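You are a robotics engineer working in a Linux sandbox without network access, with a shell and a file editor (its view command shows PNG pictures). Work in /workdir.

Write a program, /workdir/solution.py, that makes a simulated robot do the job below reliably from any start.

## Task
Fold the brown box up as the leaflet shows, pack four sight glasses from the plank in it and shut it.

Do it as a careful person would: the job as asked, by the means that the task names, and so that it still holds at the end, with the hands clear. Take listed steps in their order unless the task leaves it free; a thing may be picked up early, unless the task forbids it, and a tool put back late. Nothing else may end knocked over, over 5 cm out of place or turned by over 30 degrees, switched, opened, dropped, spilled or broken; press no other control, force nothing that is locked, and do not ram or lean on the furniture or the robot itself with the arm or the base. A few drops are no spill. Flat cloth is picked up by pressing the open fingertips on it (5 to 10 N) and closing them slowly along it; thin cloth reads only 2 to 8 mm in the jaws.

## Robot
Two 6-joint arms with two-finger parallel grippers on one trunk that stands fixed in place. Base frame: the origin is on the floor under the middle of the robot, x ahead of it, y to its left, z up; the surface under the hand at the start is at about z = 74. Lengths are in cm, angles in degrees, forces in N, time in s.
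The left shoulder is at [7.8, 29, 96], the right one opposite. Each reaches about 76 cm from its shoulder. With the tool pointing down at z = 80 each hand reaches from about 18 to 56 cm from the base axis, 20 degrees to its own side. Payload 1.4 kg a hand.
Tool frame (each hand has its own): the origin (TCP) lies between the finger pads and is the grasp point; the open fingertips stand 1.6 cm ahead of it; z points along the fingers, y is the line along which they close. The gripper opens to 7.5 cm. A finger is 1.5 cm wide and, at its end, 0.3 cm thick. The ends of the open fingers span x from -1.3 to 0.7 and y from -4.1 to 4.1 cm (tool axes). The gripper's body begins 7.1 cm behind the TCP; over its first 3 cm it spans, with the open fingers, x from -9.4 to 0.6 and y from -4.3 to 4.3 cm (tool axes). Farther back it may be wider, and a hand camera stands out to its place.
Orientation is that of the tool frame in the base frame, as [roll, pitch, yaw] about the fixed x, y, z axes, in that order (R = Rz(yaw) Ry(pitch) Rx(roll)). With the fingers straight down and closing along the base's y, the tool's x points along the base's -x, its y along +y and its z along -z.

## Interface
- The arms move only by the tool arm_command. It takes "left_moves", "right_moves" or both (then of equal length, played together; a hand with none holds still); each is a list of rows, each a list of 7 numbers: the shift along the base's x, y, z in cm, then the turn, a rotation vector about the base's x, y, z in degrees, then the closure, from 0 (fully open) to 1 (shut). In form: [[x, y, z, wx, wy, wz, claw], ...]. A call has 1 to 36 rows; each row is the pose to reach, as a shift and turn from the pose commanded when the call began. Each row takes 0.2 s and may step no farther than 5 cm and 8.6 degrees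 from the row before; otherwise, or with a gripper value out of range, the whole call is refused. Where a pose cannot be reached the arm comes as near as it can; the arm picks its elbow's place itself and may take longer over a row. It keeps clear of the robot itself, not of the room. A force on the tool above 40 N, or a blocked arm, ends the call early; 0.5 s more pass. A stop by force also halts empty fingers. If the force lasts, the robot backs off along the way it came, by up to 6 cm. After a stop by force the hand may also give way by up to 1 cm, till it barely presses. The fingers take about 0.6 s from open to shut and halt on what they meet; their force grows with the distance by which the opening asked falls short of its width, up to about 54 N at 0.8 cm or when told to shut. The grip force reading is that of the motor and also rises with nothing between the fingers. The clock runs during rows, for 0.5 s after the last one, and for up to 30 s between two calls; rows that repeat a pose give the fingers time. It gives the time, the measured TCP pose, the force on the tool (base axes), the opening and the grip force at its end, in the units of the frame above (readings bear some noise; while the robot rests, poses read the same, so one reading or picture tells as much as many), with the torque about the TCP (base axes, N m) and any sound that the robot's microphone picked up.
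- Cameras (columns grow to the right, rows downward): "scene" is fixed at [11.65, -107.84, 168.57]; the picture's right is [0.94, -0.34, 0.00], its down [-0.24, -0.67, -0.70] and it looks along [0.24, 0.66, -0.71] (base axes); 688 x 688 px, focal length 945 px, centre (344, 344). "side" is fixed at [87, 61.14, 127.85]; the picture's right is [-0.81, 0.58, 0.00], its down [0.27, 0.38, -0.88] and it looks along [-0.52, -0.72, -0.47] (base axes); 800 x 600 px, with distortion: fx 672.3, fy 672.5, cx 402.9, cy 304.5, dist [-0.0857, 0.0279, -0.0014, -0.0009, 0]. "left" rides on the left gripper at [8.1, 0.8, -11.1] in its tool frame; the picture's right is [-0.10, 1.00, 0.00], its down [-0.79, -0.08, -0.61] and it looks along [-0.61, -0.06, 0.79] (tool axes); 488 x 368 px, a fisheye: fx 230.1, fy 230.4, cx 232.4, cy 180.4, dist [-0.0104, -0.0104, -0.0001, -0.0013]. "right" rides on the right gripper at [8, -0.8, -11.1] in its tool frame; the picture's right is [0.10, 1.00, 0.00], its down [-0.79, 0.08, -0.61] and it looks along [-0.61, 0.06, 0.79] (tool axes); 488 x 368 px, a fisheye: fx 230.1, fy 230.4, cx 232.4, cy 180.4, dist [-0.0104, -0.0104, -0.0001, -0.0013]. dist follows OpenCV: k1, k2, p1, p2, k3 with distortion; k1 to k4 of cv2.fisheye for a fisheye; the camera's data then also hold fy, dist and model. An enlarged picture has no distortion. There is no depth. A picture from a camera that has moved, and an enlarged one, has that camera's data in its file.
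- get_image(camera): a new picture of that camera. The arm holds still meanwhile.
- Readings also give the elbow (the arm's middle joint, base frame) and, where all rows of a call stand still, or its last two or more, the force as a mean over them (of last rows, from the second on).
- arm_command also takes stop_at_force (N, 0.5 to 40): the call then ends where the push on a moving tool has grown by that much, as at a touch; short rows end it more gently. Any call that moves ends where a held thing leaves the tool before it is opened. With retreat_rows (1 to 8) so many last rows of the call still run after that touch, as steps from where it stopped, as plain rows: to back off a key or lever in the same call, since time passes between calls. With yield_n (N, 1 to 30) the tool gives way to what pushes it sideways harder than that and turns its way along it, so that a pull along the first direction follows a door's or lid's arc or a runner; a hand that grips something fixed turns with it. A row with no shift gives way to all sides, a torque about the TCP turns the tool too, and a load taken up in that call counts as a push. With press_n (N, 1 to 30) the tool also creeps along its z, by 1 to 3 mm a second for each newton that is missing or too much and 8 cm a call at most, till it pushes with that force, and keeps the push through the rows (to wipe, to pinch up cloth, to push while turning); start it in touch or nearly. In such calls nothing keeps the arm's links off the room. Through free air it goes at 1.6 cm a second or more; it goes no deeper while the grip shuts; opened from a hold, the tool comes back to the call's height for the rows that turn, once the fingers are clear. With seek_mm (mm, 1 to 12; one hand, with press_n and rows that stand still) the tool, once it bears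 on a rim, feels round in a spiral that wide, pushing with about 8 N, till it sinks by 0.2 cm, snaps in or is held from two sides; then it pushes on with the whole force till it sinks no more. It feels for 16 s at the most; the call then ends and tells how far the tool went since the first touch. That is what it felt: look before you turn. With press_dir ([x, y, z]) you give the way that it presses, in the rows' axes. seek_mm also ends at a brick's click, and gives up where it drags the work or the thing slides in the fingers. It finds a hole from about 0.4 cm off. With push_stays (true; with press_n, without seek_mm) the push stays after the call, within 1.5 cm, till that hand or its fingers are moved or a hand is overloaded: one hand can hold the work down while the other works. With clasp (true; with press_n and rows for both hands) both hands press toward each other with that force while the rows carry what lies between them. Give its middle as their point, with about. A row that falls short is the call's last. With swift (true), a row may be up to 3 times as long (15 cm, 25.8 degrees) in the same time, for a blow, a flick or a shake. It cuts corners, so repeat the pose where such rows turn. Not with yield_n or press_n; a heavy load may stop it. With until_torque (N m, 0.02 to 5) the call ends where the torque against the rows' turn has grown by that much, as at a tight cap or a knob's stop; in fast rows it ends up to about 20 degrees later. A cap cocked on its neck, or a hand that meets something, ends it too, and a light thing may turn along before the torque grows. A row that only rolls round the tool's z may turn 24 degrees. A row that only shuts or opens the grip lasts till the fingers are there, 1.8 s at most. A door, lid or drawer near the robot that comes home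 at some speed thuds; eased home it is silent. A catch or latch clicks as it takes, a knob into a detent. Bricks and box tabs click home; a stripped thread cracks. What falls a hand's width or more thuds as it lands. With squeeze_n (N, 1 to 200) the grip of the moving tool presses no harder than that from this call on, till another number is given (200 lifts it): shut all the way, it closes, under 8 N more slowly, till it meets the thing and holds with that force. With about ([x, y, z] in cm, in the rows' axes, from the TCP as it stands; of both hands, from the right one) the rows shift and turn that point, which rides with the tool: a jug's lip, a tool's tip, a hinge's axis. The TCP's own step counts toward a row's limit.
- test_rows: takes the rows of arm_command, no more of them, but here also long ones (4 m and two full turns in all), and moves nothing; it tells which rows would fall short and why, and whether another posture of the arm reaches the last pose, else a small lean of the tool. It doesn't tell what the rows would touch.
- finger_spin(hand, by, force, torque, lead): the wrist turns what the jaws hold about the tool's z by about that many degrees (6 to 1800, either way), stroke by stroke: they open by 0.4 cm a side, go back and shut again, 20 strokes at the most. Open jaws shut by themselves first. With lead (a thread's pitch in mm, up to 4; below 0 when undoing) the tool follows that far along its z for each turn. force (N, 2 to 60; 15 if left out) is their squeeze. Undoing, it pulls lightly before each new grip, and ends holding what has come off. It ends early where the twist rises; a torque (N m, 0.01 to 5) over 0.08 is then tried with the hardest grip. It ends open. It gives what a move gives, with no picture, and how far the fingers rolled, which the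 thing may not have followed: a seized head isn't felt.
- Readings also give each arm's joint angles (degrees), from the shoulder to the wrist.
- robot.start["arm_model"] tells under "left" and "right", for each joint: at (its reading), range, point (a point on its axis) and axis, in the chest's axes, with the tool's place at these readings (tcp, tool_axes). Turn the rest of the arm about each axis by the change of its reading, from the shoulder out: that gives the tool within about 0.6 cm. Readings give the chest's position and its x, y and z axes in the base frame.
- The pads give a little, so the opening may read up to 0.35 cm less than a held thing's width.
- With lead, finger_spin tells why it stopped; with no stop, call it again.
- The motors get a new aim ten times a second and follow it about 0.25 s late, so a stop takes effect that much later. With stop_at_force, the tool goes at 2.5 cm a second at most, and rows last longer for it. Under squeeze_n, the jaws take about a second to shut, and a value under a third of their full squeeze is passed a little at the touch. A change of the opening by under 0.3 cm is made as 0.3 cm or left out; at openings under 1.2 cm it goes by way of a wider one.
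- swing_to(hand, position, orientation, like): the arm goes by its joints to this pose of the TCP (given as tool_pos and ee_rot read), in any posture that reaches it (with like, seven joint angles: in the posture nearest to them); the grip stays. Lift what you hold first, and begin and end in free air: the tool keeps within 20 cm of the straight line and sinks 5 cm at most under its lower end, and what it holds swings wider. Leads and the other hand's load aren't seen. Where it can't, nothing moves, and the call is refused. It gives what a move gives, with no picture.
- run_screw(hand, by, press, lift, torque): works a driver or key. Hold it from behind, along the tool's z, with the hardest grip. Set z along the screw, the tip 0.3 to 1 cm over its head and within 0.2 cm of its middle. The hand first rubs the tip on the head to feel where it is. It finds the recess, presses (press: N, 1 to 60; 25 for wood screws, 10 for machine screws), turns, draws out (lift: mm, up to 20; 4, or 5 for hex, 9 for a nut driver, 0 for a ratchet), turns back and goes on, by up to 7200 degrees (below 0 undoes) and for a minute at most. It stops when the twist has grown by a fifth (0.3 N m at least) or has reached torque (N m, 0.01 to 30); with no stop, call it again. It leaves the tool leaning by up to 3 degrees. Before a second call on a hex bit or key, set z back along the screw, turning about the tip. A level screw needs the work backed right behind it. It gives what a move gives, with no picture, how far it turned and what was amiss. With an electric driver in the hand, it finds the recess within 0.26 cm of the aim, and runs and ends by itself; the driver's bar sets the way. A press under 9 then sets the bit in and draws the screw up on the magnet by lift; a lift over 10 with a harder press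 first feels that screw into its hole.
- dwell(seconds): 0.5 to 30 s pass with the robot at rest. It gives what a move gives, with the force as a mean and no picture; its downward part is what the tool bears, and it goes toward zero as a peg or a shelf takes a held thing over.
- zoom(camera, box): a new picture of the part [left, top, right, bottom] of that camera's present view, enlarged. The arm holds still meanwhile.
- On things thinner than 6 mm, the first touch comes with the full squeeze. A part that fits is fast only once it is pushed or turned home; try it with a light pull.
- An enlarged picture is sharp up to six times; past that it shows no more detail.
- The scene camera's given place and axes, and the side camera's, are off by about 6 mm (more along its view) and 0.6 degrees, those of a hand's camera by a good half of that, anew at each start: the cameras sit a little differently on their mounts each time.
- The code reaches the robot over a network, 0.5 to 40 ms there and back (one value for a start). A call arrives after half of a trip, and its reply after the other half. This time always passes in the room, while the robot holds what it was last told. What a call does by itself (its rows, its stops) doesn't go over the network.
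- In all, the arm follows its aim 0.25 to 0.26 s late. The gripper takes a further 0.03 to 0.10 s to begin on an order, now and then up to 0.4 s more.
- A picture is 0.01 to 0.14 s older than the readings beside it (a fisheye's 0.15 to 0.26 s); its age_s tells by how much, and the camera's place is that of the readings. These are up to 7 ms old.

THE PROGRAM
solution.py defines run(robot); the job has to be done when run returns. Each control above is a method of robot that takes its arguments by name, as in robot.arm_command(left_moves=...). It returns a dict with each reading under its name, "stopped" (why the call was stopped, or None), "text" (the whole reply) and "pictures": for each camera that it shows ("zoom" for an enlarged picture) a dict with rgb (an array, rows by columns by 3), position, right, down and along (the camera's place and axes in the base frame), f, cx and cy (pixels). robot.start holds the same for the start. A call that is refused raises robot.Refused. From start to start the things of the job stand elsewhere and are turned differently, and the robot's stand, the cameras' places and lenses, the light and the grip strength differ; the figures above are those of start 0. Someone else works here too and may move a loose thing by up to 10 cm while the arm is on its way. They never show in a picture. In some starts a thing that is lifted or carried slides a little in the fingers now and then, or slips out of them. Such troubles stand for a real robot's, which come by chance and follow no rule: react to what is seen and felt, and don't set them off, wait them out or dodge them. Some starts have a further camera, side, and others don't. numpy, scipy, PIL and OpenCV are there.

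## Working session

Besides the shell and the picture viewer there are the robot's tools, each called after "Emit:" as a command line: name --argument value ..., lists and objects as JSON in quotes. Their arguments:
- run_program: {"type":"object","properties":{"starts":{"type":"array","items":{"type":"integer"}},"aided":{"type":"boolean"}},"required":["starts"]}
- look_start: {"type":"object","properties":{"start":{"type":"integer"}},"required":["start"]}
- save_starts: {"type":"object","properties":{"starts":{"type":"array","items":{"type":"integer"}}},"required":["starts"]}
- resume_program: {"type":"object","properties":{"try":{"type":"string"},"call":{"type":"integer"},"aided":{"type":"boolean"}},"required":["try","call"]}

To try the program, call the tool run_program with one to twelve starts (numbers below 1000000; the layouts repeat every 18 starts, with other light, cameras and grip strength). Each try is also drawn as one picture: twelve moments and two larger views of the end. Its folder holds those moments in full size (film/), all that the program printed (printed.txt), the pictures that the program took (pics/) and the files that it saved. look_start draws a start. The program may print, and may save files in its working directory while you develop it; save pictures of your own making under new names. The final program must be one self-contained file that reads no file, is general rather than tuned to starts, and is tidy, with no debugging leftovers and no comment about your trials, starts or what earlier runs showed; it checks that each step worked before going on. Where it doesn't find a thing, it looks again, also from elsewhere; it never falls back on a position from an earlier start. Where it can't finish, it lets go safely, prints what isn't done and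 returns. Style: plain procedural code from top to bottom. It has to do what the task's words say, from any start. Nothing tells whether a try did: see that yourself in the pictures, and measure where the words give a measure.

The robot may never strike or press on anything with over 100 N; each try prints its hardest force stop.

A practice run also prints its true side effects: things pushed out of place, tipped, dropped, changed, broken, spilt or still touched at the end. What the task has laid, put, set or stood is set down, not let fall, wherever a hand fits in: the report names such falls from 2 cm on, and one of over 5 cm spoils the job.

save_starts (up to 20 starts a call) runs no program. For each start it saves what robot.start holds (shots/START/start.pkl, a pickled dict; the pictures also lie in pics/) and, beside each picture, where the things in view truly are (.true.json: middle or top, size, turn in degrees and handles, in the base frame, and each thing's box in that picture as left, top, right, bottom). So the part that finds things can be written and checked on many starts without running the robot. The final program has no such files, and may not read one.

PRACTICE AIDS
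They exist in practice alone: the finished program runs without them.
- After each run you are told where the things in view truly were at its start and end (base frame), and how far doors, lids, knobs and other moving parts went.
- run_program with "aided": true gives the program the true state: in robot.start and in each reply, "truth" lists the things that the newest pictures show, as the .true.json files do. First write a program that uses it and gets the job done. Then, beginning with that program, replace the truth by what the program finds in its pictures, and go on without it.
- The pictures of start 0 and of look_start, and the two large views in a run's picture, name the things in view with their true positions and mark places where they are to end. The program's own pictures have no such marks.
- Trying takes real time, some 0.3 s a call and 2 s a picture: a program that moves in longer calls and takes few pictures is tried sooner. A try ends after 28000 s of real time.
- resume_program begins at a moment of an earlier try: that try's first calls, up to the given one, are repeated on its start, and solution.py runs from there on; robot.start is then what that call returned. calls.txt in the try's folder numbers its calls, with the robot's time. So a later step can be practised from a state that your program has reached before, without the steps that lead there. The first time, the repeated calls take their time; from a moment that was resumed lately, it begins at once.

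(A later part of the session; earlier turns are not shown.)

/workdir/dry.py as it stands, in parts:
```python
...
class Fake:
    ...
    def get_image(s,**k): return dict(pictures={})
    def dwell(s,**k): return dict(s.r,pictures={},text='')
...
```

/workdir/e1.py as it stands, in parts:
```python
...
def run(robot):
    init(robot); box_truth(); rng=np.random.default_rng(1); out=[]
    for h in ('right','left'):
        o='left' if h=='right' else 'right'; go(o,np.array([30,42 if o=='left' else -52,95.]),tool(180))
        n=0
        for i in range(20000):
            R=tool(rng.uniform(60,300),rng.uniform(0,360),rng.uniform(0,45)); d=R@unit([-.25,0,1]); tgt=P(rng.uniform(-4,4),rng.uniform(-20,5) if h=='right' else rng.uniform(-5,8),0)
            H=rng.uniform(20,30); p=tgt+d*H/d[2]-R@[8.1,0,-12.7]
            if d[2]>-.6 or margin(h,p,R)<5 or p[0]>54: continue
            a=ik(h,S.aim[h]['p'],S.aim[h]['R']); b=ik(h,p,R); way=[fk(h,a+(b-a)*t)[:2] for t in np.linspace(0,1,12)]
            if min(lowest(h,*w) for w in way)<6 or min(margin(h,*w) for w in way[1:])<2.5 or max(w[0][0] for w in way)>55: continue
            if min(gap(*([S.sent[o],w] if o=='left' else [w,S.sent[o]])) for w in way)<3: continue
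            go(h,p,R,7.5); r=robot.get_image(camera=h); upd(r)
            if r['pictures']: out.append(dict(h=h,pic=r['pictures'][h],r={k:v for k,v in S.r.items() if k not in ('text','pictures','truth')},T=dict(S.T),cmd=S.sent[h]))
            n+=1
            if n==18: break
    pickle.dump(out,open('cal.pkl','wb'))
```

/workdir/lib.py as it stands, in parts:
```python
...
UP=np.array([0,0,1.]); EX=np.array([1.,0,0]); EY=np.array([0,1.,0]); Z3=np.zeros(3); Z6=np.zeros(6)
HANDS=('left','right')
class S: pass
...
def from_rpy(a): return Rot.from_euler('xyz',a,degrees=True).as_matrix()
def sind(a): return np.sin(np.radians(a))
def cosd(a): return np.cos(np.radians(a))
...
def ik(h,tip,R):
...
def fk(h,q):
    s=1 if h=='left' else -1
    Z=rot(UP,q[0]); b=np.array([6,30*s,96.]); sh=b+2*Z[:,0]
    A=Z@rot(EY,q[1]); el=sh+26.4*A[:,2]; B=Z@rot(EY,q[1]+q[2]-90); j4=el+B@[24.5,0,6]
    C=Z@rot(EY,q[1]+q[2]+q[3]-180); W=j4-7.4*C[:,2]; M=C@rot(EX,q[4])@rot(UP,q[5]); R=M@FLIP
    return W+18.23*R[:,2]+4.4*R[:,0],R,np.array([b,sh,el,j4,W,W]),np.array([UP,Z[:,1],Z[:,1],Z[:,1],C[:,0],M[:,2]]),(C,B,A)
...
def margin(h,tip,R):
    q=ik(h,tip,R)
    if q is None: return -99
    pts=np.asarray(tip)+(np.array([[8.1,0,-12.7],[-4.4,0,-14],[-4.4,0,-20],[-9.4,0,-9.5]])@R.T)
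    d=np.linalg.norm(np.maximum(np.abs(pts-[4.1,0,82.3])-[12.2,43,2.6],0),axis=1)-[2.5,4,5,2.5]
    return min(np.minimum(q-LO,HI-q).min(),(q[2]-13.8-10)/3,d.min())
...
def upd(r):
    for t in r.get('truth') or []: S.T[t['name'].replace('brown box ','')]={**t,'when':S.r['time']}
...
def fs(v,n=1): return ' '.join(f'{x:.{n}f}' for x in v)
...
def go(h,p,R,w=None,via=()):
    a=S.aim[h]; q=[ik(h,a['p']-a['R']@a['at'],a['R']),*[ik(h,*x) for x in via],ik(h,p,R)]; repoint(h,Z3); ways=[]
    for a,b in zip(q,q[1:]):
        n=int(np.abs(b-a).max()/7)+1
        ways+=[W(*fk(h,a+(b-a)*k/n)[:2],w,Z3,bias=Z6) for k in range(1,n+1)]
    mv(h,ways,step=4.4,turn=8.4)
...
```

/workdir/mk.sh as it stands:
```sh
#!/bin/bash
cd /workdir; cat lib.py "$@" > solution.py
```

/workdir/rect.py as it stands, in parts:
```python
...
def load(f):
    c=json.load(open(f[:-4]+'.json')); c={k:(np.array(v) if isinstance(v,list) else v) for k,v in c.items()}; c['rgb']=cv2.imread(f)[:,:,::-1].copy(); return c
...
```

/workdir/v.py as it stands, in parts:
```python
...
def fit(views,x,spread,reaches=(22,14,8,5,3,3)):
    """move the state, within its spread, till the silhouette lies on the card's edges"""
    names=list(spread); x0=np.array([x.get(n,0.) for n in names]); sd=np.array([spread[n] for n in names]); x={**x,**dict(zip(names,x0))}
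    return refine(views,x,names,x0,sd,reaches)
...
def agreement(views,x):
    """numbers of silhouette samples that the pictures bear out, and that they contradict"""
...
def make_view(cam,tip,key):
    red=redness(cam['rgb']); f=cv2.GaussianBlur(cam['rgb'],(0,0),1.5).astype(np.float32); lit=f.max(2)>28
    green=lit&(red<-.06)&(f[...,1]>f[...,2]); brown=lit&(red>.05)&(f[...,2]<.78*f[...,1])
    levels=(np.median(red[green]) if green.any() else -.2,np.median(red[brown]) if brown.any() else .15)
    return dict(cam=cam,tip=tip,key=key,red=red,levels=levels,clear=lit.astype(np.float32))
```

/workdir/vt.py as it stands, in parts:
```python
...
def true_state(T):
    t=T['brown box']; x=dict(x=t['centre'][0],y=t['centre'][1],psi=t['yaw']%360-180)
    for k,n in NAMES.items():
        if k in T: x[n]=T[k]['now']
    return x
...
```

```bash
cd /workdir && cat > c3.py <<'E'
exec(open('/workdir/vt.py').read())
out=pickle.load(open('c1.pkl','rb'))
def skew(a): return np.array([[0,-a[2],a[1]],[a[2],0,-a[0]],[-a[1],a[0],0]])
def data(st):
    D=pickle.load(open(f'runs/077_start{st}/cal.pkl','rb')); s=pickle.load(open(f'shots/{st}/start.pkl','rb')); rows=[]; prev={}
    for o,(x,sd,a) in zip(D,out[st]):
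        h=o['h']; R=from_rpy(o['r'][h+'_ee_rot']); tip=np.array(o['r'][h+'_tool_pos'])+1.6*R[:,2]
        q=ik(h,tip,R); _,_,pts,ax,_=fk(h,q)
        J=np.vstack([ax.T,np.radians(np.cross(ax,tip-pts)).T])
        e=np.array([x[k] for k in ('cx','cy','cz','cu','cv','ch')]); sdv=np.array([sd[k] for k in ('cx','cy','cz','cu','cv','ch')])
        com=tip-R@[3,0,13]; tau=np.sum(ax*np.cross((com-pts)/100,[0,0,-9]),1)
        d=np.clip((q-prev[h])/2.,-1,1) if h in prev else np.zeros(6); prev[h]=q
        rows.append(dict(h=h,J=J,e=e,sd=sdv,tau=tau,d=d,R=R,tip=tip,cam=o['pic']['position'],c=np.array([x['x'],x['y'],74]),q=q))
    return rows
def design(r,use):
    J,R,tip=r['J'],r['R'],r['tip']; cols=[J]; sd=[3]*6
    M=np.zeros((6,6)); M[3:,:3]=R; M[:3,3:]=R; M[3:,3:]=-np.radians(skew(tip-r['cam']))@R; cols.append(M); sd+=[.3]*3+[.35]*3
    if 'b' in use: cols.append(J*r['d']); sd+=[1.5]*6
    if 'g' in use: cols.append(J*r['tau']); sd+=[.3,.3,.3,2,2,2]
    if 's' in use: cols.append(J*np.tanh(r['tau']/.15)); sd+=[1e-3,1e-3,1e-3,2,2,2]
    return np.hstack(cols),np.array(sd)
for use in ('','b','bg','bgs'):
    print('model',use)
    for st in (3,8,14,15):
        rows=data(st)
        for h in HANDS:
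            rr=[r for r in rows if r['h']==h][1:]; A=[];y=[];w=[]
            for r in rr:
                a,sd=design(r,use); b=np.zeros((6,1)); b[2]=1; b[3:,0]=np.radians(np.cross(UP,r['tip']-r['c']))
                A.append(np.c_[a,b]); y.append(r['e']); w.append(1/np.hypot(r['sd'],[.3,.3,.3,.08,.08,.08]))
            sd=np.r_[sd,.3]; res=[]
            for i in range(len(rr)):
                k=[j for j in range(len(rr)) if j!=i]; AA=np.vstack([A[j]*w[j][:,None] for j in k]); yy=np.concatenate([y[j]*w[j] for j in k])
                p=np.linalg.solve(AA.T@AA+np.diag(sd**-2.),AA.T@yy); res.append(y[i]-A[i]@p)
            print(st,h[0],'rms',fs(np.sqrt(np.mean(np.square(res),0)),2),'raw',fs(np.std(y,0),2),*(['\n     ']+[fs(p[i:i+6])+' |' for i in range(0,len(p)-1,6)] if use in('b','bgs') else []))
E
python3 c3.py
```

```text
model 
3 l rms 1.36 1.52 2.21 0.26 0.20 0.29 raw 1.14 1.04 2.21 0.24 0.25 0.39
3 r rms 1.83 1.35 2.69 0.49 0.30 0.65 raw 3.03 1.63 2.54 0.33 0.63 0.63
8 l rms 1.25 1.64 3.09 0.44 0.45 0.30 raw 1.47 1.27 2.98 0.30 0.38 0.24
8 r rms 1.40 1.10 2.01 0.41 0.43 0.32 raw 1.20 0.90 1.88 0.46 0.63 0.44
14 l rms 1.17 0.92 2.11 0.27 0.25 0.20 raw 0.91 0.72 2.12 0.25 0.27 0.18
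14 r rms 1.81 1.06 2.32 0.60 0.31 0.58 raw 2.37 2.39 2.33 0.37 0.48 0.76
15 l rms 1.17 1.38 1.67 0.24 0.21 0.22 raw 1.03 1.20 1.68 0.28 0.25 0.27
15 r rms 1.36 1.52 2.12 0.24 0.34 0.19 raw 1.53 1.62 2.04 0.32 0.46 0.23
model b
3 l rms 0.37 0.97 1.20 0.21 0.15 0.24 raw 1.14 1.04 2.21 0.24 0.25 0.39 
      0.7 0.7 -0.1 1.6 -0.7 1.1 | 0.3 0.0 -0.5 -0.2 0.3 -0.0 | -0.4 -0.3 -0.4 -0.7 -1.0 -1.9 |
3 r rms 1.23 0.67 1.02 0.46 0.35 0.53 raw 3.03 1.63 2.54 0.33 0.63 0.63 
      0.4 -1.6 5.2 -7.9 -1.1 4.0 | 0.2 0.2 -1.7 -0.1 0.3 -0.1 | -0.6 -0.7 -0.9 -0.8 -1.2 -2.7 |
8 l rms 0.85 0.92 1.26 0.40 0.33 0.32 raw 1.47 1.27 2.98 0.30 0.38 0.24 
      -1.0 -0.5 1.3 -2.3 1.3 2.0 | 0.3 0.1 -0.4 0.3 -0.5 -0.0 | -0.3 -0.3 -0.5 -0.6 -0.7 -3.0 |
8 r rms 0.91 0.68 0.91 0.44 0.32 0.32 raw 1.20 0.90 1.88 0.46 0.63 0.44 
      0.5 0.8 -2.1 3.3 -1.2 1.1 | 0.2 -0.2 0.8 0.1 0.3 0.0 | -0.7 -0.2 0.0 -0.7 -0.5 -1.8 |
14 l rms 0.62 0.58 0.94 0.22 0.22 0.25 raw 0.91 0.72 2.12 0.25 0.27 0.18 
      -0.1 1.8 -1.6 1.9 2.1 -2.6 | -0.1 -0.3 0.1 0.0 0.5 0.1 | -0.3 -0.3 -0.4 -0.8 -0.5 -1.8 |
14 r rms 1.24 0.88 1.20 0.48 0.36 0.53 raw 2.37 2.39 2.33 0.37 0.48 0.76 
      -0.4 -1.5 4.4 -7.1 2.4 3.6 | -0.0 0.4 -0.9 0.1 -0.1 -0.2 | -0.3 -0.4 -0.7 -0.5 -1.0 -2.2 |
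15 l rms 0.41 1.03 0.97 0.13 0.13 0.16 raw 1.03 1.20 1.68 0.28 0.25 0.27 
      -0.0 0.9 -1.2 1.5 -0.1 -2.1 | -0.2 0.1 -0.7 -0.3 0.2 -0.0 | -0.4 -0.2 -0.2 -0.7 -1.0 -1.4 |
15 r rms 0.93 0.69 0.75 0.31 0.28 0.18 raw 1.53 1.62 2.04 0.32 0.46 0.23 
      0.6 -0.6 0.8 -1.0 -1.7 -2.2 | -0.4 0.1 0.0 -0.2 -0.2 0.0 | -0.5 -0.7 -1.0 -1.2 -0.9 -1.9 |
model bg
3 l rms 0.38 1.01 1.19 0.20 0.14 0.26 raw 1.14 1.04 2.21 0.24 0.25 0.39
3 r rms 1.07 0.96 1.05 0.42 0.33 0.41 raw 3.03 1.63 2.54 0.33 0.63 0.63
8 l rms 0.88 0.91 1.28 0.40 0.33 0.27 raw 1.47 1.27 2.98 0.30 0.38 0.24
8 r rms 0.94 0.68 0.92 0.42 0.31 0.22 raw 1.20 0.90 1.88 0.46 0.63 0.44
14 l rms 0.61 0.56 0.94 0.18 0.22 0.19 raw 0.91 0.72 2.12 0.25 0.27 0.18
14 r rms 1.12 1.06 1.25 0.40 0.32 0.43 raw 2.37 2.39 2.33 0.37 0.48 0.76
15 l rms 0.44 1.04 0.97 0.15 0.13 0.16 raw 1.03 1.20 1.68 0.28 0.25 0.27
15 r rms 0.99 0.69 0.76 0.33 0.28 0.19 raw 1.53 1.62 2.04 0.32 0.46 0.23
model bgs
3 l rms 0.33 1.00 1.22 0.19 0.15 0.26 raw 1.14 1.04 2.21 0.24 0.25 0.39 
      0.8 0.8 -0.6 -0.1 -1.0 0.5 | 0.3 0.0 -0.4 -0.2 0.3 -0.0 | -0.4 -0.3 -0.4 -0.7 -0.7 -2.1 | 0.0 -0.1 0.2 -0.4 0.2 -0.6 | 0.0 0.0 -0.0 2.0 0.8 -2.0 |
3 r rms 1.09 0.99 1.11 0.43 0.33 0.41 raw 3.03 1.63 2.54 0.33 0.63 0.63 
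      0.5 -6.3 6.4 -6.5 -1.2 3.4 | 0.3 0.1 -1.1 -0.3 0.5 -0.1 | -0.4 -0.9 -0.8 -0.6 -1.0 -2.8 | 0.0 1.4 -0.8 3.2 5.6 0.1 | 0.0 -0.0 0.0 0.0 -0.6 -0.7 |
8 l rms 0.91 0.96 1.32 0.43 0.34 0.28 raw 1.47 1.27 2.98 0.30 0.38 0.24 
      -1.0 -2.4 1.7 -2.4 1.4 1.8 | 0.2 0.0 -0.4 0.1 -0.4 -0.0 | -0.3 -0.3 -0.5 -0.7 -0.7 -3.1 | 0.0 0.4 0.0 0.2 1.6 -0.4 | 0.0 -0.0 0.0 -0.3 -0.5 -1.3 |
8 r rms 0.95 0.75 0.95 0.46 0.31 0.22 raw 1.20 0.90 1.88 0.46 0.63 0.44 
      0.5 1.8 -3.8 3.1 -1.2 1.3 | 0.3 -0.1 0.8 0.1 0.4 0.0 | -0.7 -0.3 -0.1 -0.6 -0.5 -1.9 | 0.0 -0.3 0.8 0.1 -0.6 -0.0 | 0.0 0.0 -0.0 -0.1 0.4 -1.2 |
14 l rms 0.66 0.52 0.98 0.14 0.19 0.17 raw 0.91 0.72 2.12 0.25 0.27 0.18 
      -0.1 3.2 -3.1 2.7 2.2 -2.9 | -0.1 -0.3 0.2 0.3 0.1 0.1 | -0.3 -0.2 -0.4 -0.8 -0.5 -1.9 | 0.0 -0.2 0.2 3.2 -0.8 -0.2 | 0.0 0.0 -0.0 -0.8 -0.3 -0.2 |
14 r rms 1.11 1.09 1.27 0.42 0.32 0.44 raw 2.37 2.39 2.33 0.37 0.48 0.76 
      -0.3 -5.0 6.4 -6.0 2.4 3.3 | -0.0 0.3 -0.5 0.1 0.3 -0.1 | -0.1 -0.4 -0.5 -0.7 -0.6 -2.2 | 0.0 0.9 -1.0 1.6 7.2 0.0 | 0.0 -0.0 0.0 -0.2 -0.5 -0.6 |
15 l rms 0.46 1.03 1.01 0.14 0.13 0.16 raw 1.03 1.20 1.68 0.28 0.25 0.27 
      0.0 0.3 -0.9 1.8 -0.4 -2.4 | -0.1 0.1 -0.6 -0.3 0.4 -0.0 | -0.4 -0.2 -0.2 -0.7 -0.7 -1.5 | 0.0 0.1 -0.1 0.8 0.4 -0.3 | 0.0 0.0 -0.0 -0.5 0.7 -0.9 |
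15 r rms 1.01 0.72 0.77 0.33 0.28 0.20 raw 1.53 1.62 2.04 0.32 0.46 0.23 
      0.6 -0.9 0.9 -1.1 -1.7 -2.2 | -0.4 0.1 -0.0 -0.1 -0.2 0.0 | -0.5 -0.8 -1.0 -1.2 -1.0 -2.0 | 0.0 0.1 0.0 -0.6 2.3 0.1 | 0.0 -0.0 0.0 0.2 -0.7 -0.5 |
```

```bash
cd /workdir && python3 - <<'E'
import re
s=open('c3.py').read()
s=s.replace("d=np.clip((q-prev[h])/2.,-1,1) if h in prev else np.zeros(6); prev[h]=q","d=np.clip((q-prev[h])/2.,-1,1) if h in prev else np.zeros(6); sp=(q-prev[h])/np.abs(q-prev[h]).max() if h in prev else np.zeros(6); prev[h]=q")
s=s.replace("tau=tau,","tau=tau,sp=sp,")
s=s.replace("    return np.hstack(cols)","    if 'v' in use: cols.append((J@r['sp'])[:,None]); sd+=[3]\n    if 'e' in use: cols.append(J*sind(r['q'])); cols.append(J*cosd(r['q'])); sd+=[1.5]*12\n    return np.hstack(cols)")
s=s.replace("for use in ('','b','bg','bgs')","for use in ('v','bv','bvge')").replace("if use in('b','bgs')","if use in('bv','bvge')").replace("range(0,len(p)-1,6)","range(0,len(p),6)")
open('c3.py','w').write(s)
E
python3 c3.py; head -8 runs/077_start3/calls.txt | cut -c1-150
```

```text
model v
3 l rms 0.80 0.85 1.54 0.35 0.29 0.27 raw 1.14 1.04 2.21 0.24 0.25 0.39
3 r rms 0.81 0.76 1.41 0.47 0.41 0.42 raw 3.03 1.63 2.54 0.33 0.63 0.63
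8 l rms 0.66 1.09 1.55 0.30 0.37 0.27 raw 1.47 1.27 2.98 0.30 0.38 0.24
8 r rms 0.77 0.67 0.84 0.41 0.29 0.45 raw 1.20 0.90 1.88 0.46 0.63 0.44
14 l rms 0.62 0.78 1.08 0.29 0.29 0.21 raw 0.91 0.72 2.12 0.25 0.27 0.18
14 r rms 0.97 0.71 1.43 0.60 0.48 0.42 raw 2.37 2.39 2.33 0.37 0.48 0.76
15 l rms 0.66 0.75 1.09 0.38 0.22 0.17 raw 1.03 1.20 1.68 0.28 0.25 0.27
15 r rms 0.74 0.98 1.13 0.34 0.32 0.14 raw 1.53 1.62 2.04 0.32 0.46 0.23
model bv
3 l rms 0.38 0.94 1.17 0.20 0.16 0.22 raw 1.14 1.04 2.21 0.24 0.25 0.39 
      0.7 0.9 -0.2 1.4 -0.6 1.0 | 0.4 0.1 -0.6 -0.2 0.3 -0.0 | -0.2 -0.3 -0.3 -0.7 -0.8 -1.5 | -0.5 0.2 |
3 r rms 0.82 0.59 0.90 0.44 0.36 0.43 raw 3.03 1.63 2.54 0.33 0.63 0.63 
      0.2 -1.6 5.0 -7.8 -0.9 4.1 | 0.2 0.2 -1.7 -0.1 0.2 -0.1 | 0.3 -0.2 -0.5 -0.6 -0.6 -1.2 | -1.8 -1.0 |
8 l rms 0.76 0.95 1.33 0.34 0.29 0.26 raw 1.47 1.27 2.98 0.30 0.38 0.24 
      -1.0 -0.1 1.0 -2.4 1.3 1.8 | 0.3 0.2 -0.6 0.3 -0.5 -0.1 | -0.1 -0.2 -0.3 -0.4 -0.4 -2.1 | -1.0 1.0 |
8 r rms 0.67 0.52 0.65 0.38 0.28 0.34 raw 1.20 0.90 1.88 0.46 0.63 0.44 
      0.6 0.8 -2.4 3.6 -1.2 1.2 | 0.2 -0.2 0.9 0.0 0.3 0.0 | -0.0 -0.0 0.2 -0.5 -0.0 -0.8 | -1.4 0.4 |
14 l rms 0.60 0.56 0.95 0.24 0.21 0.23 raw 0.91 0.72 2.12 0.25 0.27 0.18 
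      -0.1 1.9 -1.7 1.9 2.0 -2.8 | -0.1 -0.3 0.1 0.0 0.5 0.1 | -0.2 -0.2 -0.3 -0.7 -0.4 -1.4 | -0.5 0.2 |
14 r rms 0.96 0.73 1.11 0.53 0.40 0.49 raw 2.37 2.39 2.33 0.37 0.48 0.76 
      -0.5 -1.4 4.3 -7.0 2.6 3.6 | -0.0 0.4 -0.9 0.1 -0.1 -0.2 | 0.3 -0.1 -0.3 -0.4 -0.5 -1.3 | -1.2 -1.1 |
15 l rms 0.39 0.95 0.94 0.17 0.13 0.13 raw 1.03 1.20 1.68 0.28 0.25 0.27 
      -0.1 1.0 -1.2 1.3 -0.0 -2.1 | -0.2 0.1 -0.8 -0.3 0.3 -0.0 | -0.3 -0.2 -0.1 -0.6 -0.8 -1.1 | -0.4 -0.0 |
15 r rms 0.78 0.65 0.70 0.30 0.23 0.13 raw 1.53 1.62 2.04 0.32 0.46 0.23 
      0.5 -0.7 0.9 -1.1 -1.7 -2.4 | -0.4 0.1 0.0 -0.1 -0.2 -0.0 | -0.1 -0.2 -0.3 -0.8 -0.6 -1.1 | -1.1 -0.0 |
model bvge
3 l rms 0.48 0.90 0.88 0.17 0.20 0.25 raw 1.14 1.04 2.21 0.24 0.25 0.39 
      2.1 -0.7 -1.0 2.6 -1.2 1.6 | 0.4 0.0 -0.1 0.0 0.5 -0.0 | -0.3 -0.2 -0.4 -0.7 -0.7 -1.2 | 0.0 0.2 0.1 -2.2 -1.8 -4.6 | -0.6 2.2 0.2 0.8 -0.9 -1.0 | -1.5 0.3 0.0 -0.5 1.3 1.1 | 0.2 0.2 |
3 r rms 0.68 0.88 1.04 0.32 0.30 0.32 raw 3.03 1.63 2.54 0.33 0.63 0.63 
      -0.4 -4.2 7.0 -6.1 0.7 3.1 | 0.1 0.1 -1.0 -0.1 -0.0 -0.1 | 0.2 -0.4 -0.4 -0.5 -0.4 -1.2 | 0.0 -0.1 -0.4 3.4 -1.7 0.8 | -1.8 1.0 2.5 -1.1 0.7 -1.8 | 0.1 0.8 1.0 1.3 -0.9 -1.6 | 0.5 -0.4 |
8 l rms 0.47 0.80 1.13 0.24 0.28 0.17 raw 1.47 1.27 2.98 0.30 0.38 0.24 
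      0.1 -1.3 2.3 -1.1 2.5 1.6 | 0.2 0.1 0.2 0.2 -0.1 -0.1 | -0.2 -0.1 -0.2 -0.4 -0.4 -1.2 | 0.0 -0.2 -0.1 -0.2 -3.5 -0.6 | -1.4 2.7 0.8 -0.3 -2.1 -0.6 | -1.1 0.9 -0.3 1.0 0.8 -0.6 | 1.1 1.0 |
8 r rms 0.74 0.57 0.72 0.28 0.25 0.20 raw 1.20 0.90 1.88 0.46 0.63 0.44 
      -1.2 2.0 -2.2 2.4 -1.3 1.3 | 0.2 -0.1 0.7 -0.0 0.0 -0.0 | 0.1 -0.1 0.1 -0.5 0.0 -0.7 | 0.0 -0.2 0.4 -2.5 -2.3 -3.6 | -1.4 -0.5 -0.5 -1.3 -0.2 -1.3 | -0.1 1.9 -0.0 -0.0 1.5 0.2 | 0.1 0.2 |
14 l rms 0.60 0.46 0.96 0.17 0.19 0.20 raw 0.91 0.72 2.12 0.25 0.27 0.18 
      0.9 2.5 -1.9 1.7 2.3 -2.3 | -0.1 -0.3 0.3 0.4 0.1 0.1 | -0.2 -0.2 -0.2 -0.6 -0.4 -1.3 | 0.0 -0.0 0.2 0.1 -3.6 -1.8 | -0.5 0.9 0.1 -1.4 0.7 -0.8 | -0.7 -0.6 0.2 -0.7 1.4 -0.0 | -0.7 0.4 |
14 r rms 0.79 0.90 1.23 0.30 0.30 0.39 raw 2.37 2.39 2.33 0.37 0.48 0.76 
      -1.5 -4.2 7.3 -4.9 2.3 2.9 | -0.2 0.3 -0.0 -0.0 -0.1 -0.1 | -0.0 0.0 0.1 -0.6 -0.4 -1.1 | 0.0 -0.2 -0.5 2.5 -2.4 1.3 | -1.4 2.4 1.8 -1.2 -0.3 -2.0 | -0.1 0.8 1.5 2.4 -0.3 0.0 | 0.2 -0.8 |
15 l rms 0.48 0.96 0.82 0.18 0.15 0.14 raw 1.03 1.20 1.68 0.28 0.25 0.27 
      -0.3 0.2 -0.6 1.9 -0.8 -1.3 | -0.1 0.1 -0.4 -0.1 0.4 -0.0 | -0.3 -0.2 -0.1 -0.6 -0.7 -0.9 | 0.0 0.0 -0.1 -0.7 -0.4 -2.1 | -0.5 0.8 0.4 -0.4 -0.9 -0.7 | -1.1 1.0 -0.1 -0.0 1.2 1.1 | -0.4 -0.0 |
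15 r rms 0.86 0.69 0.65 0.35 0.27 0.13 raw 1.53 1.62 2.04 0.32 0.46 0.23 
      0.2 -1.6 1.6 0.1 -1.1 -2.8 | -0.5 0.2 0.1 -0.1 -0.3 0.0 | -0.1 -0.2 -0.3 -0.9 -0.8 -0.9 | 0.0 -0.2 0.1 -0.5 -2.2 -0.8 | -1.3 0.8 1.1 -0.8 -1.2 0.3 | -0.1 0.3 1.3 0.5 -0.1 -0.6 | 0.6 -0.0 |
1 1.8 s arm_command
2 4.9 s arm_command
3 4.9 s get_image
4 6.7 s arm_command
5 6.7 s get_image
6 9.7 s arm_command
7 9.7 s get_image
8 17.1 s arm_command
```

```bash
cd /workdir && python3 - <<'E'
s=open('e1.py').read()
a=s.index("            go(h,p,R,7.5)"); b=s.index("    pickle.dump")
s=s[:a]+'''            def shot(tag):
                r=robot.get_image(camera=h); upd(r)
                if r['pictures']: out.append(dict(h=h,tag=tag,pic=r['pictures'][h],r={k:v for k,v in S.r.items() if k not in ('text','pictures','truth')},T=dict(S.T),cmd=S.sent[h]))
            go(h,p,R,7.5); shot('now'); S.r=robot.dwell(seconds=1.); shot('late')
            if n%2==0:
                for sg in (1,-1):
                    go(h,*fk(h,b+sg*np.array([4,-3,3,4,4,4]))[:2]); go(h,p,R); S.r=robot.dwell(seconds=1.); shot(sg)
            n+=1
            if n==14: break
'''+s[b:]
s=s.replace("margin(h,p,R)<5","margin(h,p,R)<7")
open('e3.py','w').write(s)
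E
./mk.sh e3.py; python3 dry.py 3 8
```

```text
3
8
```

Emit:
run_program --starts '[3,8]' --aided true

```text
start 3: the program ran to its end; ended at 242 s after 226 calls; force stops 0; side effects: none; picture: runs/078_start3/film.png
truly, at the start (base frame, cm): brown box middle [39.5, -18.9, 74.1], turned 171.0 degrees; sight glass middle [50.7, 9.3, 75.8], turned 118.0 degrees; brown box inside top [39.5, -19.0, 74.3], turned 171.0 degrees; sight glass middle [34.7, 9.8, 75.8], turned 38.0 degrees; sight glass middle [26.7, 10.0, 75.8], turned -2.0 degrees; sight glass middle [42.7, 9.6, 75.8], turned 78.0 degrees; plank middle [38.7, 9.7, 74.4], turned -92.0 degrees; brown box right front ear middle [31.2, -6.3, 74.1], turned to -0.0 degrees (shut 90.0, open 0.0); brown box right side middle [29.4, -17.2, 74.1], turned to 0.0 degrees (shut 90.0, open 0.0); brown box front wall middle [41.3, -8.2, 74.1], turned to -0.0 degrees (shut 90.0, open 0.0); brown box wall top middle [41.7, -5.7, 74.1], turned to -0.0 degrees (shut 90.0, open 0.0); brown box inner wall middle [42.1, -3.3, 74.1], turned to 0.0 degrees (shut 90.0, open 0.0); duster middle [59.8, 21.9, 76.0], its own corners [[48.0, 22.4, 74.1], [60.1, 27.8, 74.1], [71.0, 13.9, 76.5], [67.8, 23.3, 75.8]], 21% lying open; brown box right back ear middle [27.6, -27.8, 74.1], turned to 0.0 degrees (shut 90.0, open 0.0); brown box back wall middle [37.8, -29.5, 74.1], turned to -0.0 degrees (shut 90.0, open 0.0); brown box left front ear middle [51.5, -9.7, 74.1], turned to -0.0 degrees (shut 90.0, open 0.0)
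truly, at the end (base frame, cm): brown box middle [39.5, -18.9, 74.1], turned 171.0 degrees; sight glass middle [50.7, 9.3, 75.8], turned 118.0 degrees; brown box inside top [39.5, -19.0, 74.3], turned 171.0 degrees; sight glass middle [34.7, 9.8, 75.8], turned 38.0 degrees; sight glass middle [26.7, 10.0, 75.8], turned -2.0 degrees; sight glass middle [42.7, 9.6, 75.8], turned 78.0 degrees; brown box right front ear middle [31.2, -6.3, 74.1], turned to -0.0 degrees (shut 90.0, open 0.0); brown box right side middle [29.4, -17.2, 74.1], turned to 0.0 degrees (shut 90.0, open 0.0); brown box front wall middle [41.3, -8.2, 74.1], turned to -0.0 degrees (shut 90.0, open 0.0); brown box wall top middle [41.7, -5.7, 74.1], turned to -0.0 degrees (shut 90.0, open 0.0); brown box lid flap middle [34.5, -49.4, 74.1], turned to 0.0 degrees (shut 90.0, open 0.0); brown box inner wall middle [42.1, -3.3, 74.1], turned to 0.0 degrees (shut 90.0, open 0.0); brown box right lid wing middle [26.8, -38.5, 74.1], turned to 0.0 degrees (shut 90.0, open 0.0); brown box lid middle [36.1, -39.7, 74.1], turned to 0.0 degrees (shut 90.0, open 0.0); brown box right back ear middle [27.6, -27.8, 74.1], turned to 0.0 degrees (shut 90.0, open 0.0); plank middle [38.7, 9.7, 74.4], turned -92.0 degrees
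truly, parts that move: brown box right front ear turns from 90 (shut) to 0 (open) degrees: -0 at the start, -0 to -0 on the way, -0 at the end; brown box right side turns from 90 (shut) to 0 (open) degrees: 0 at the start, 0 to 0 on the way, 0 at the end; brown box front wall turns from 90 (shut) to 0 (open) degrees: -0 at the start, -0 to -0 on the way, -0 at the end; brown box wall top turns from 90 (shut) to 0 (open) degrees: -0 at the start, -0 to -0 on the way, -0 at the end; brown box inner wall turns from 90 (shut) to 0 (open) degrees: 0 at the start, 0 to 0 on the way, 0 at the end; brown box right back ear turns from 90 (shut) to 0 (open) degrees: 0 at the start, 0 to 0 on the way, 0 at the end; brown box back wall turns from 90 (shut) to 0 (open) degrees: -0 at the start, -0 to -0 on the way, -0 at the end; brown box left front ear turns from 90 (shut) to 0 (open) degrees: -0 at the start, -0 to -0 on the way, -0 at the end

start 8: the program crashed; ended at 76 s after 70 calls; force stops 0; side effects: none; picture: runs/078_start8/film.png
truly, at the start (base frame, cm): brown box middle [37.8, -13.1, 74.1], turned 167.0 degrees; sight glass middle [49.0, 15.3, 75.8], turned 76.0 degrees; brown box inside top [37.8, -13.3, 74.3], turned 167.0 degrees; sight glass middle [41.0, 15.8, 75.8], turned 36.0 degrees; sight glass middle [33.0, 16.3, 75.8], turned -4.0 degrees; sight glass middle [57.0, 14.8, 75.8], turned 116.0 degrees; brown box right side middle [27.8, -10.7, 74.1], turned to 0.0 degrees (shut 90.0, open 0.0); brown box right front ear middle [30.4, 0.0, 74.1], turned to -0.0 degrees (shut 90.0, open 0.0); plank middle [45.0, 15.5, 74.4], turned -94.0 degrees; brown box front wall middle [40.3, -2.6, 74.1], turned to -0.0 degrees (shut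 90.0, open 0.0); brown box wall top middle [40.9, -0.2, 74.1], turned to -0.0 degrees (shut 90.0, open 0.0); brown box right back ear middle [25.3, -21.2, 74.1], turned to 0.0 degrees (shut 90.0, open 0.0); brown box inner wall middle [41.5, 2.2, 74.1], turned to 0.0 degrees (shut 90.0, open 0.0); brown box back wall middle [35.3, -23.7, 74.1], turned to -0.0 degrees (shut 90.0, open 0.0); brown box left side middle [47.9, -15.5, 74.1], turned to 0.0 degrees (shut 90.0, open 0.0); brown box left front ear middle [50.4, -4.8, 74.1], turned to -0.0 degrees (shut 90.0, open 0.0)
truly, at the end (base frame, cm): brown box middle [37.8, -13.1, 74.1], turned 167.0 degrees; sight glass middle [49.0, 15.3, 75.8], turned 76.0 degrees; brown box inside top [37.8, -13.3, 74.3], turned 167.0 degrees; sight glass middle [41.0, 15.8, 75.8], turned 36.0 degrees; sight glass middle [33.0, 16.3, 75.8], turned -4.0 degrees; sight glass middle [57.0, 14.8, 75.8], turned 116.0 degrees; brown box right lid wing middle [23.7, -31.8, 74.1], turned to 0.0 degrees (shut 90.0, open 0.0); brown box right back ear middle [25.3, -21.2, 74.1], turned to 0.0 degrees (shut 90.0, open 0.0); brown box lid middle [32.9, -33.7, 74.1], turned to 0.0 degrees (shut 90.0, open 0.0); brown box back wall middle [35.3, -23.7, 74.1], turned to -0.0 degrees (shut 90.0, open 0.0); brown box lid flap middle [30.6, -43.3, 74.1], turned to 0.0 degrees (shut 90.0, open 0.0); brown box right side middle [27.8, -10.7, 74.1], turned to 0.0 degrees (shut 90.0, open 0.0); brown box left lid wing middle [41.9, -36.1, 74.1], turned to 0.0 degrees (shut 90.0, open 0.0); brown box left back ear middle [45.3, -26.0, 74.1], turned to 0.0 degrees (shut 90.0, open 0.0); brown box left side middle [47.9, -15.5, 74.1], turned to 0.0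 degrees (shut 90.0, open 0.0); brown box right front ear middle [30.4, 0.0, 74.1], turned to -0.0 degrees (shut 90.0, open 0.0)
truly, parts that move: brown box right side turns from 90 (shut) to 0 (open) degrees: 0 at the start, 0 to 0 on the way, 0 at the end; brown box right front ear turns from 90 (shut) to 0 (open) degrees: -0 at the start, -0 to -0 on the way, -0 at the end; brown box front wall turns from 90 (shut) to 0 (open) degrees: -0 at the start, -0 to -0 on the way, -0 at the end; brown box wall top turns from 90 (shut) to 0 (open) degrees: -0 at the start, -0 to -0 on the way, -0 at the end; brown box right back ear turns from 90 (shut) to 0 (open) degrees: 0 at the start, 0 to 0 on the way, 0 at the end; brown box inner wall turns from 90 (shut) to 0 (open) degrees: 0 at the start, 0 to 0 on the way, 0 at the end; brown box back wall turns from 90 (shut) to 0 (open) degrees: -0 at the start, -0 to -0 on the way, -0 at the end; brown box left side turns from 90 (shut) to 0 (open) degrees: 0 at the start, 0 to 0 on the way, 0 at the end
   note {'right hand out of reach, approached as far as the arm can': "row 1 (row 1: the arm would meet the robot's body; short by 1.1 cm and 4.0 degre"}
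Traceback (most recent call last):
  File "solution.py", line 249, in run
    go(h,*fk(h,b+sg*np.array([4,-3,3,4,4,4]))[:2]); go(h,p,R); S.r=robot.dwell(seconds=1.); shot(sg)
    ~~^^^^^^^^^^^^^^^^^^^^^^^^^^^^^^^^^^^^^^^^^^^^
  File "solution.py", line 223, in go
    mv(h,ways,step=4.4,turn=8.4)
    ~~^^^^^^^^^^^^^^^^^^^^^^^^^^
  File "solution.py", line 144, in mv
    def mv(h,ways,**kw): return move(**{h:ways},**kw)
                                ~~~~^^^^^^^^^^^^^^^^^
  File "solution.py", line 134, in move
    if any('reach' in k for k in extra): raise RuntimeError('reach')
                                         ^^^^^^^^^^^^^^^^^^^^^^^^^^^
RuntimeError: reach
```

```bash
cd /workdir && cat > c4.py <<'E'
exec(open('/workdir/vt.py').read())
D=pickle.load(open(f'runs/078_start3/cal.pkl','rb')); res=[]
for k,o in enumerate(D):
    h=o['h']; R=from_rpy(o['r'][h+'_ee_rot']); tip=np.array(o['r'][h+'_tool_pos'])+1.6*R[:,2]
    v=make_view(o['pic'],tip,'c'); x0=true_state(o['T']); best=None
    for g in ([0,0,0],[4,0,0],[-4,0,0],[0,4,0],[0,-4,0]):
        x,sd=fit([v],{**x0,**dict(zip(('cx','cy','cz'),g))},dict(cx=8,cy=8,cz=8,cu=2,cv=2,ch=2),reaches=(22,14,8,5,3,3,2))
        a=agreement([v],x)
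        if best is None or a[0]-a[1]>best[0][0]-best[0][1]: best=(a,x,sd)
        if a[0]>100 and a[1]<.1*a[0]: break
    a,x,sd=best; res.append((x,sd,a))
    q=ik(h,tip,R); _,_,pts,ax,_=fk(h,q); J=np.vstack([ax.T,np.radians(np.cross(ax,tip-pts)).T]); e=np.array([x[k] for k in ('cx','cy','cz','cu','cv','ch')])
    if o['tag']=='late': base=e
    if o['tag']!='now' and k<50 or k%3==0 and k<12: print(h[0],'%4s'%o['tag'],'q',' '.join('%4.0f'%v for v in q),'| rot',' '.join('%5.1f'%v for v in e[:3]),'| tip',' '.join('%5.2f'%v for v in e[3:]),'| dq',' '.join('%5.1f'%v for v in np.linalg.solve(J,e)),'| cmd-q',' '.join('%4.1f'%v for v in ik(h,*o['cmd'])-q))
pickle.dump(res,open('c4.pkl','wb'))
E
python3 c4.py
```

```text
r  now q   -0   25   96   54   -2    2 | rot  -1.0  -4.3   1.9 | tip -0.57  1.03  0.73 | dq   2.2  -5.9   6.5  -4.9  -1.0  -0.1 | cmd-q  0.1  0.3 -0.1 -0.9 -0.2  1.0
r late q   -0   25   96   53   -2    3 | rot  -1.6  -4.9   2.6 | tip -0.13  0.02  0.35 | dq   0.9  -5.3   6.6  -6.2  -1.3   1.8 | cmd-q  0.1  0.3 -0.3 -0.2 -0.1  0.4
r    1 q   -0   25   96   53   -2    4 | rot  -1.5  -4.9   2.9 | tip -0.14  0.07  0.31 | dq   1.0  -5.3   6.7  -6.3  -1.3   2.0 | cmd-q -0.2  0.1  0.0 -0.6 -0.4 -0.6
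r   -1 q   -0   25   96   52   -2    3 | rot  -1.7  -4.8   2.5 | tip -0.12 -0.10  0.33 | dq   0.8  -5.2   6.6  -6.3  -1.5   1.9 | cmd-q -0.0 -0.2 -0.1  0.6  0.5  0.5
r late q   -3   15  108   53  -13  -37 | rot  -1.2  -4.3   3.2 | tip -0.12  0.01  0.21 | dq   0.8  -4.8   5.5  -5.6  -0.8   2.6 | cmd-q -0.0 -0.2  0.1  0.2 -0.4 -0.6
r  now q  -31   37   86   77   26  -35 | rot  -4.5  -5.3   3.7 | tip -0.65 -0.91 -1.03 | dq  -0.5  -3.8   5.3  -6.7  -2.5   3.9 | cmd-q -0.0  0.4 -0.4  0.8  0.9  0.3
r late q  -31   37   86   77   26  -35 | rot  -3.3  -5.6   3.3 | tip -0.67 -0.66 -0.73 | dq  -0.6  -3.9   5.4  -6.2  -1.3   4.1 | cmd-q  0.1  0.4 -0.5  0.7  0.5  0.4
r    1 q  -31   38   85   79   27  -34 | rot  -3.2  -5.8   3.3 | tip -0.71 -0.61 -0.76 | dq  -0.6  -4.0   5.6  -6.3  -1.2   4.2 | cmd-q  0.1 -0.0  0.4 -0.9 -0.3 -0.5
r   -1 q  -31   38   85   78   26  -35 | rot  -3.2  -5.5   3.0 | tip -0.70 -0.77 -0.78 | dq  -0.8  -3.8   5.5  -6.2  -1.3   4.1 | cmd-q  0.0 -0.3  0.4  0.1  0.7  0.2
r late q   26   21  104   70  -19   82 | rot   1.4  -3.5   2.9 | tip  0.20  0.81 -0.15 | dq   1.6  -3.2   3.9  -4.8  -0.6   1.2 | cmd-q -0.1 -0.3  0.2 -0.6 -0.5  0.8
r late q  -17  -11  119   56   23   18 | rot  -3.4  -5.1   2.7 | tip -0.17 -0.67  0.32 | dq  -0.4  -4.7   3.1  -2.8  -0.9   3.7 | cmd-q  0.1  0.0 -0.1 -0.3  0.5 -0.6
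r    1 q  -17  -11  120   57   24   18 | rot  -3.3  -5.2   2.7 | tip -0.19 -0.67  0.29 | dq  -0.5  -4.7   3.1  -2.8  -0.8   3.9 | cmd-q  0.1 -0.1 -0.2 -0.5 -0.5 -0.6
r   -1 q  -17  -11  119   56   23   17 | rot  -3.6  -5.1   2.1 | tip -0.25 -0.71  0.38 | dq  -0.4  -5.1   3.3  -3.0  -1.1   3.2 | cmd-q  0.2 -0.1  0.1  0.5  0.5  0.6
r late q   -9  -18  154   12   23  -71 | rot  -3.2  -5.6   2.2 | tip -0.71 -0.22  0.78 | dq  -0.1  -6.7   3.7  -1.7  -0.7   3.4 | cmd-q -0.0 -0.2  0.1 -0.5 -0.2 -0.6
r late q   17  -13  141   23   -6  -70 | rot  -0.8  -5.1   2.8 | tip -0.63  0.54  0.92 | dq   2.5  -5.7   4.1  -3.1  -1.8   1.3 | cmd-q  0.1  0.1 -0.2  0.5 -0.5  0.3
r    1 q   17  -13  141   25   -6  -69 | rot  -0.8  -5.0   2.8 | tip -0.62  0.45  0.90 | dq   2.3  -5.8   4.0  -3.0  -1.7   1.5 | cmd-q  0.2  0.4 -0.2 -0.9 -0.4 -0.6
r   -1 q   17  -13  140   23   -7  -70 | rot  -0.9  -5.2   2.4 | tip -0.53  0.27  0.94 | dq   2.0  -5.8   4.1  -3.2  -1.9   1.5 | cmd-q -0.1  0.1  0.1  0.4  0.5  0.6
r late q   50   26  112   42  -29   28 | rot   1.5  -2.5   2.5 | tip -0.48  1.05  0.24 | dq   2.4  -2.2   2.7  -3.3  -1.0   0.1 | cmd-q  0.0  0.2 -0.2  0.3 -0.8  0.7
r late q  -22  -55  156   50   24   95 | rot  -4.7  -5.0   2.3 | tip  0.01 -0.94  1.46 | dq  -3.5  -6.0   0.1   2.3   0.7   6.8 | cmd-q -1.2  0.2  0.0  1.0  1.4  1.5
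r    1 q  -23  -54  156   51   26   97 | rot  -4.7  -5.0   2.4 | tip  0.04 -0.94  1.44 | dq  -3.5  -5.6  -0.1   2.4   0.6   7.1 | cmd-q -0.1 -0.2  0.2 -0.9 -0.5 -0.7
r   -1 q  -23  -55  156   50   25   96 | rot  -4.7  -4.9   2.0 | tip -0.00 -1.06  1.49 | dq  -3.8  -5.7  -0.1   2.4   0.6   6.9 | cmd-q -0.5  0.3 -0.0  0.8  1.0  0.9
r late q  -14    3  119   55   18   60 | rot  -2.4  -5.1   3.0 | tip  0.24 -0.83  0.26 | dq  -0.7  -4.1   3.5  -3.6  -0.9   3.9 | cmd-q  0.1  0.0 -0.1 -0.1 -0.3 -0.6
r late q    9    4  117   46   10   38 | rot  -0.8  -5.3   2.9 | tip  0.17  0.08  0.47 | dq   1.1  -4.5   4.2  -4.3  -1.2   2.2 | cmd-q -0.1  0.1  0.3 -1.0 -0.2 -0.7
r    1 q    9    4  117   46   11   38 | rot  -0.8  -5.3   3.1 | tip  0.16  0.10  0.48 | dq   1.1  -4.5   4.2  -4.3  -1.1   2.3 | cmd-q  0.1 -0.2  0.3 -0.8 -0.4 -0.9
r   -1 q    9    4  118   44   10   37 | rot  -1.1  -5.3   2.6 | tip  0.19 -0.03  0.51 | dq   1.0  -4.5   4.2  -4.4  -1.4   2.1 | cmd-q  0.2  0.0 -0.2  0.8  0.4  0.5
r late q   38   18  109   56  -32  -18 | rot   1.4  -2.8   2.7 | tip -0.43  0.90  0.11 | dq   2.4  -3.2   3.5  -3.6  -0.6   0.3 | cmd-q -0.0  0.4 -0.4  0.6 -0.5 -0.6
r late q  -26   15  116   51   12  -67 | rot  -3.4  -4.6   3.1 | tip -0.41 -0.48  0.08 | dq  -0.3  -4.5   4.6  -5.0  -1.2   3.5 | cmd-q  0.1 -0.4  0.3 -0.6  0.4 -0.8
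r    1 q  -25   15  117   51   13  -67 | rot  -3.3  -4.9   3.3 | tip -0.44 -0.39  0.08 | dq  -0.3  -4.7   4.9  -5.3  -1.0   3.7 | cmd-q -0.1  0.1 -0.2 -0.2 -0.4 -0.7
r   -1 q  -26   15  117   50   12  -69 | rot  -3.4  -4.5   2.8 | tip -0.40 -0.55  0.13 | dq  -0.4  -4.5   4.5  -4.9  -1.2   3.3 | cmd-q  0.2 -0.2  0.1  0.2  0.5  0.6
r late q    3   31   98   54    1   42 | rot  -0.7  -5.1   2.8 | tip  0.17 -0.16  0.15 | dq   0.5  -4.8   6.4  -6.6  -1.1   2.2 | cmd-q  0.0  0.1  0.2  0.0 -0.3  0.5
l late q  -74   54   47   65   31   -2 | rot   1.4   0.7   1.8 | tip -0.06  1.22 -0.54 | dq   0.4  -0.6   2.1   0.9  -0.0   1.6 | cmd-q  0.1  0.4 -0.3 -0.1  0.5  0.6
l    1 q  -74   54   47   66   32   -1 | rot   1.4   0.6   1.9 | tip -0.10  1.23 -0.61 | dq   0.4  -0.8   2.7   0.5   0.2   1.8 | cmd-q -0.1  0.4 -0.3 -0.3 -0.3 -0.3
l   -1 q  -74   54   47   65   31   -2 | rot   1.4   0.7   2.0 | tip  0.05  1.24 -0.62 | dq   0.5  -0.5   2.0   0.9   0.1   1.8 | cmd-q -0.1  0.1  0.3  0.1  0.9  0.5
l late q  -41   47   54   64   -5   87 | rot   0.3   0.8   1.8 | tip -0.59  0.45 -0.35 | dq  -0.1  -2.0   4.1  -1.5   0.2   1.9 | cmd-q  0.1 -0.4  0.2 -0.0 -0.6  0.4
l late q  -38   39   81   37  -15   35 | rot   1.1   2.5   1.5 | tip -0.68  0.87 -0.19 | dq   0.5  -0.5   0.8   2.0  -0.2   1.2 | cmd-q -0.1 -0.4  0.2 -0.6 -0.4 -0.3
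```

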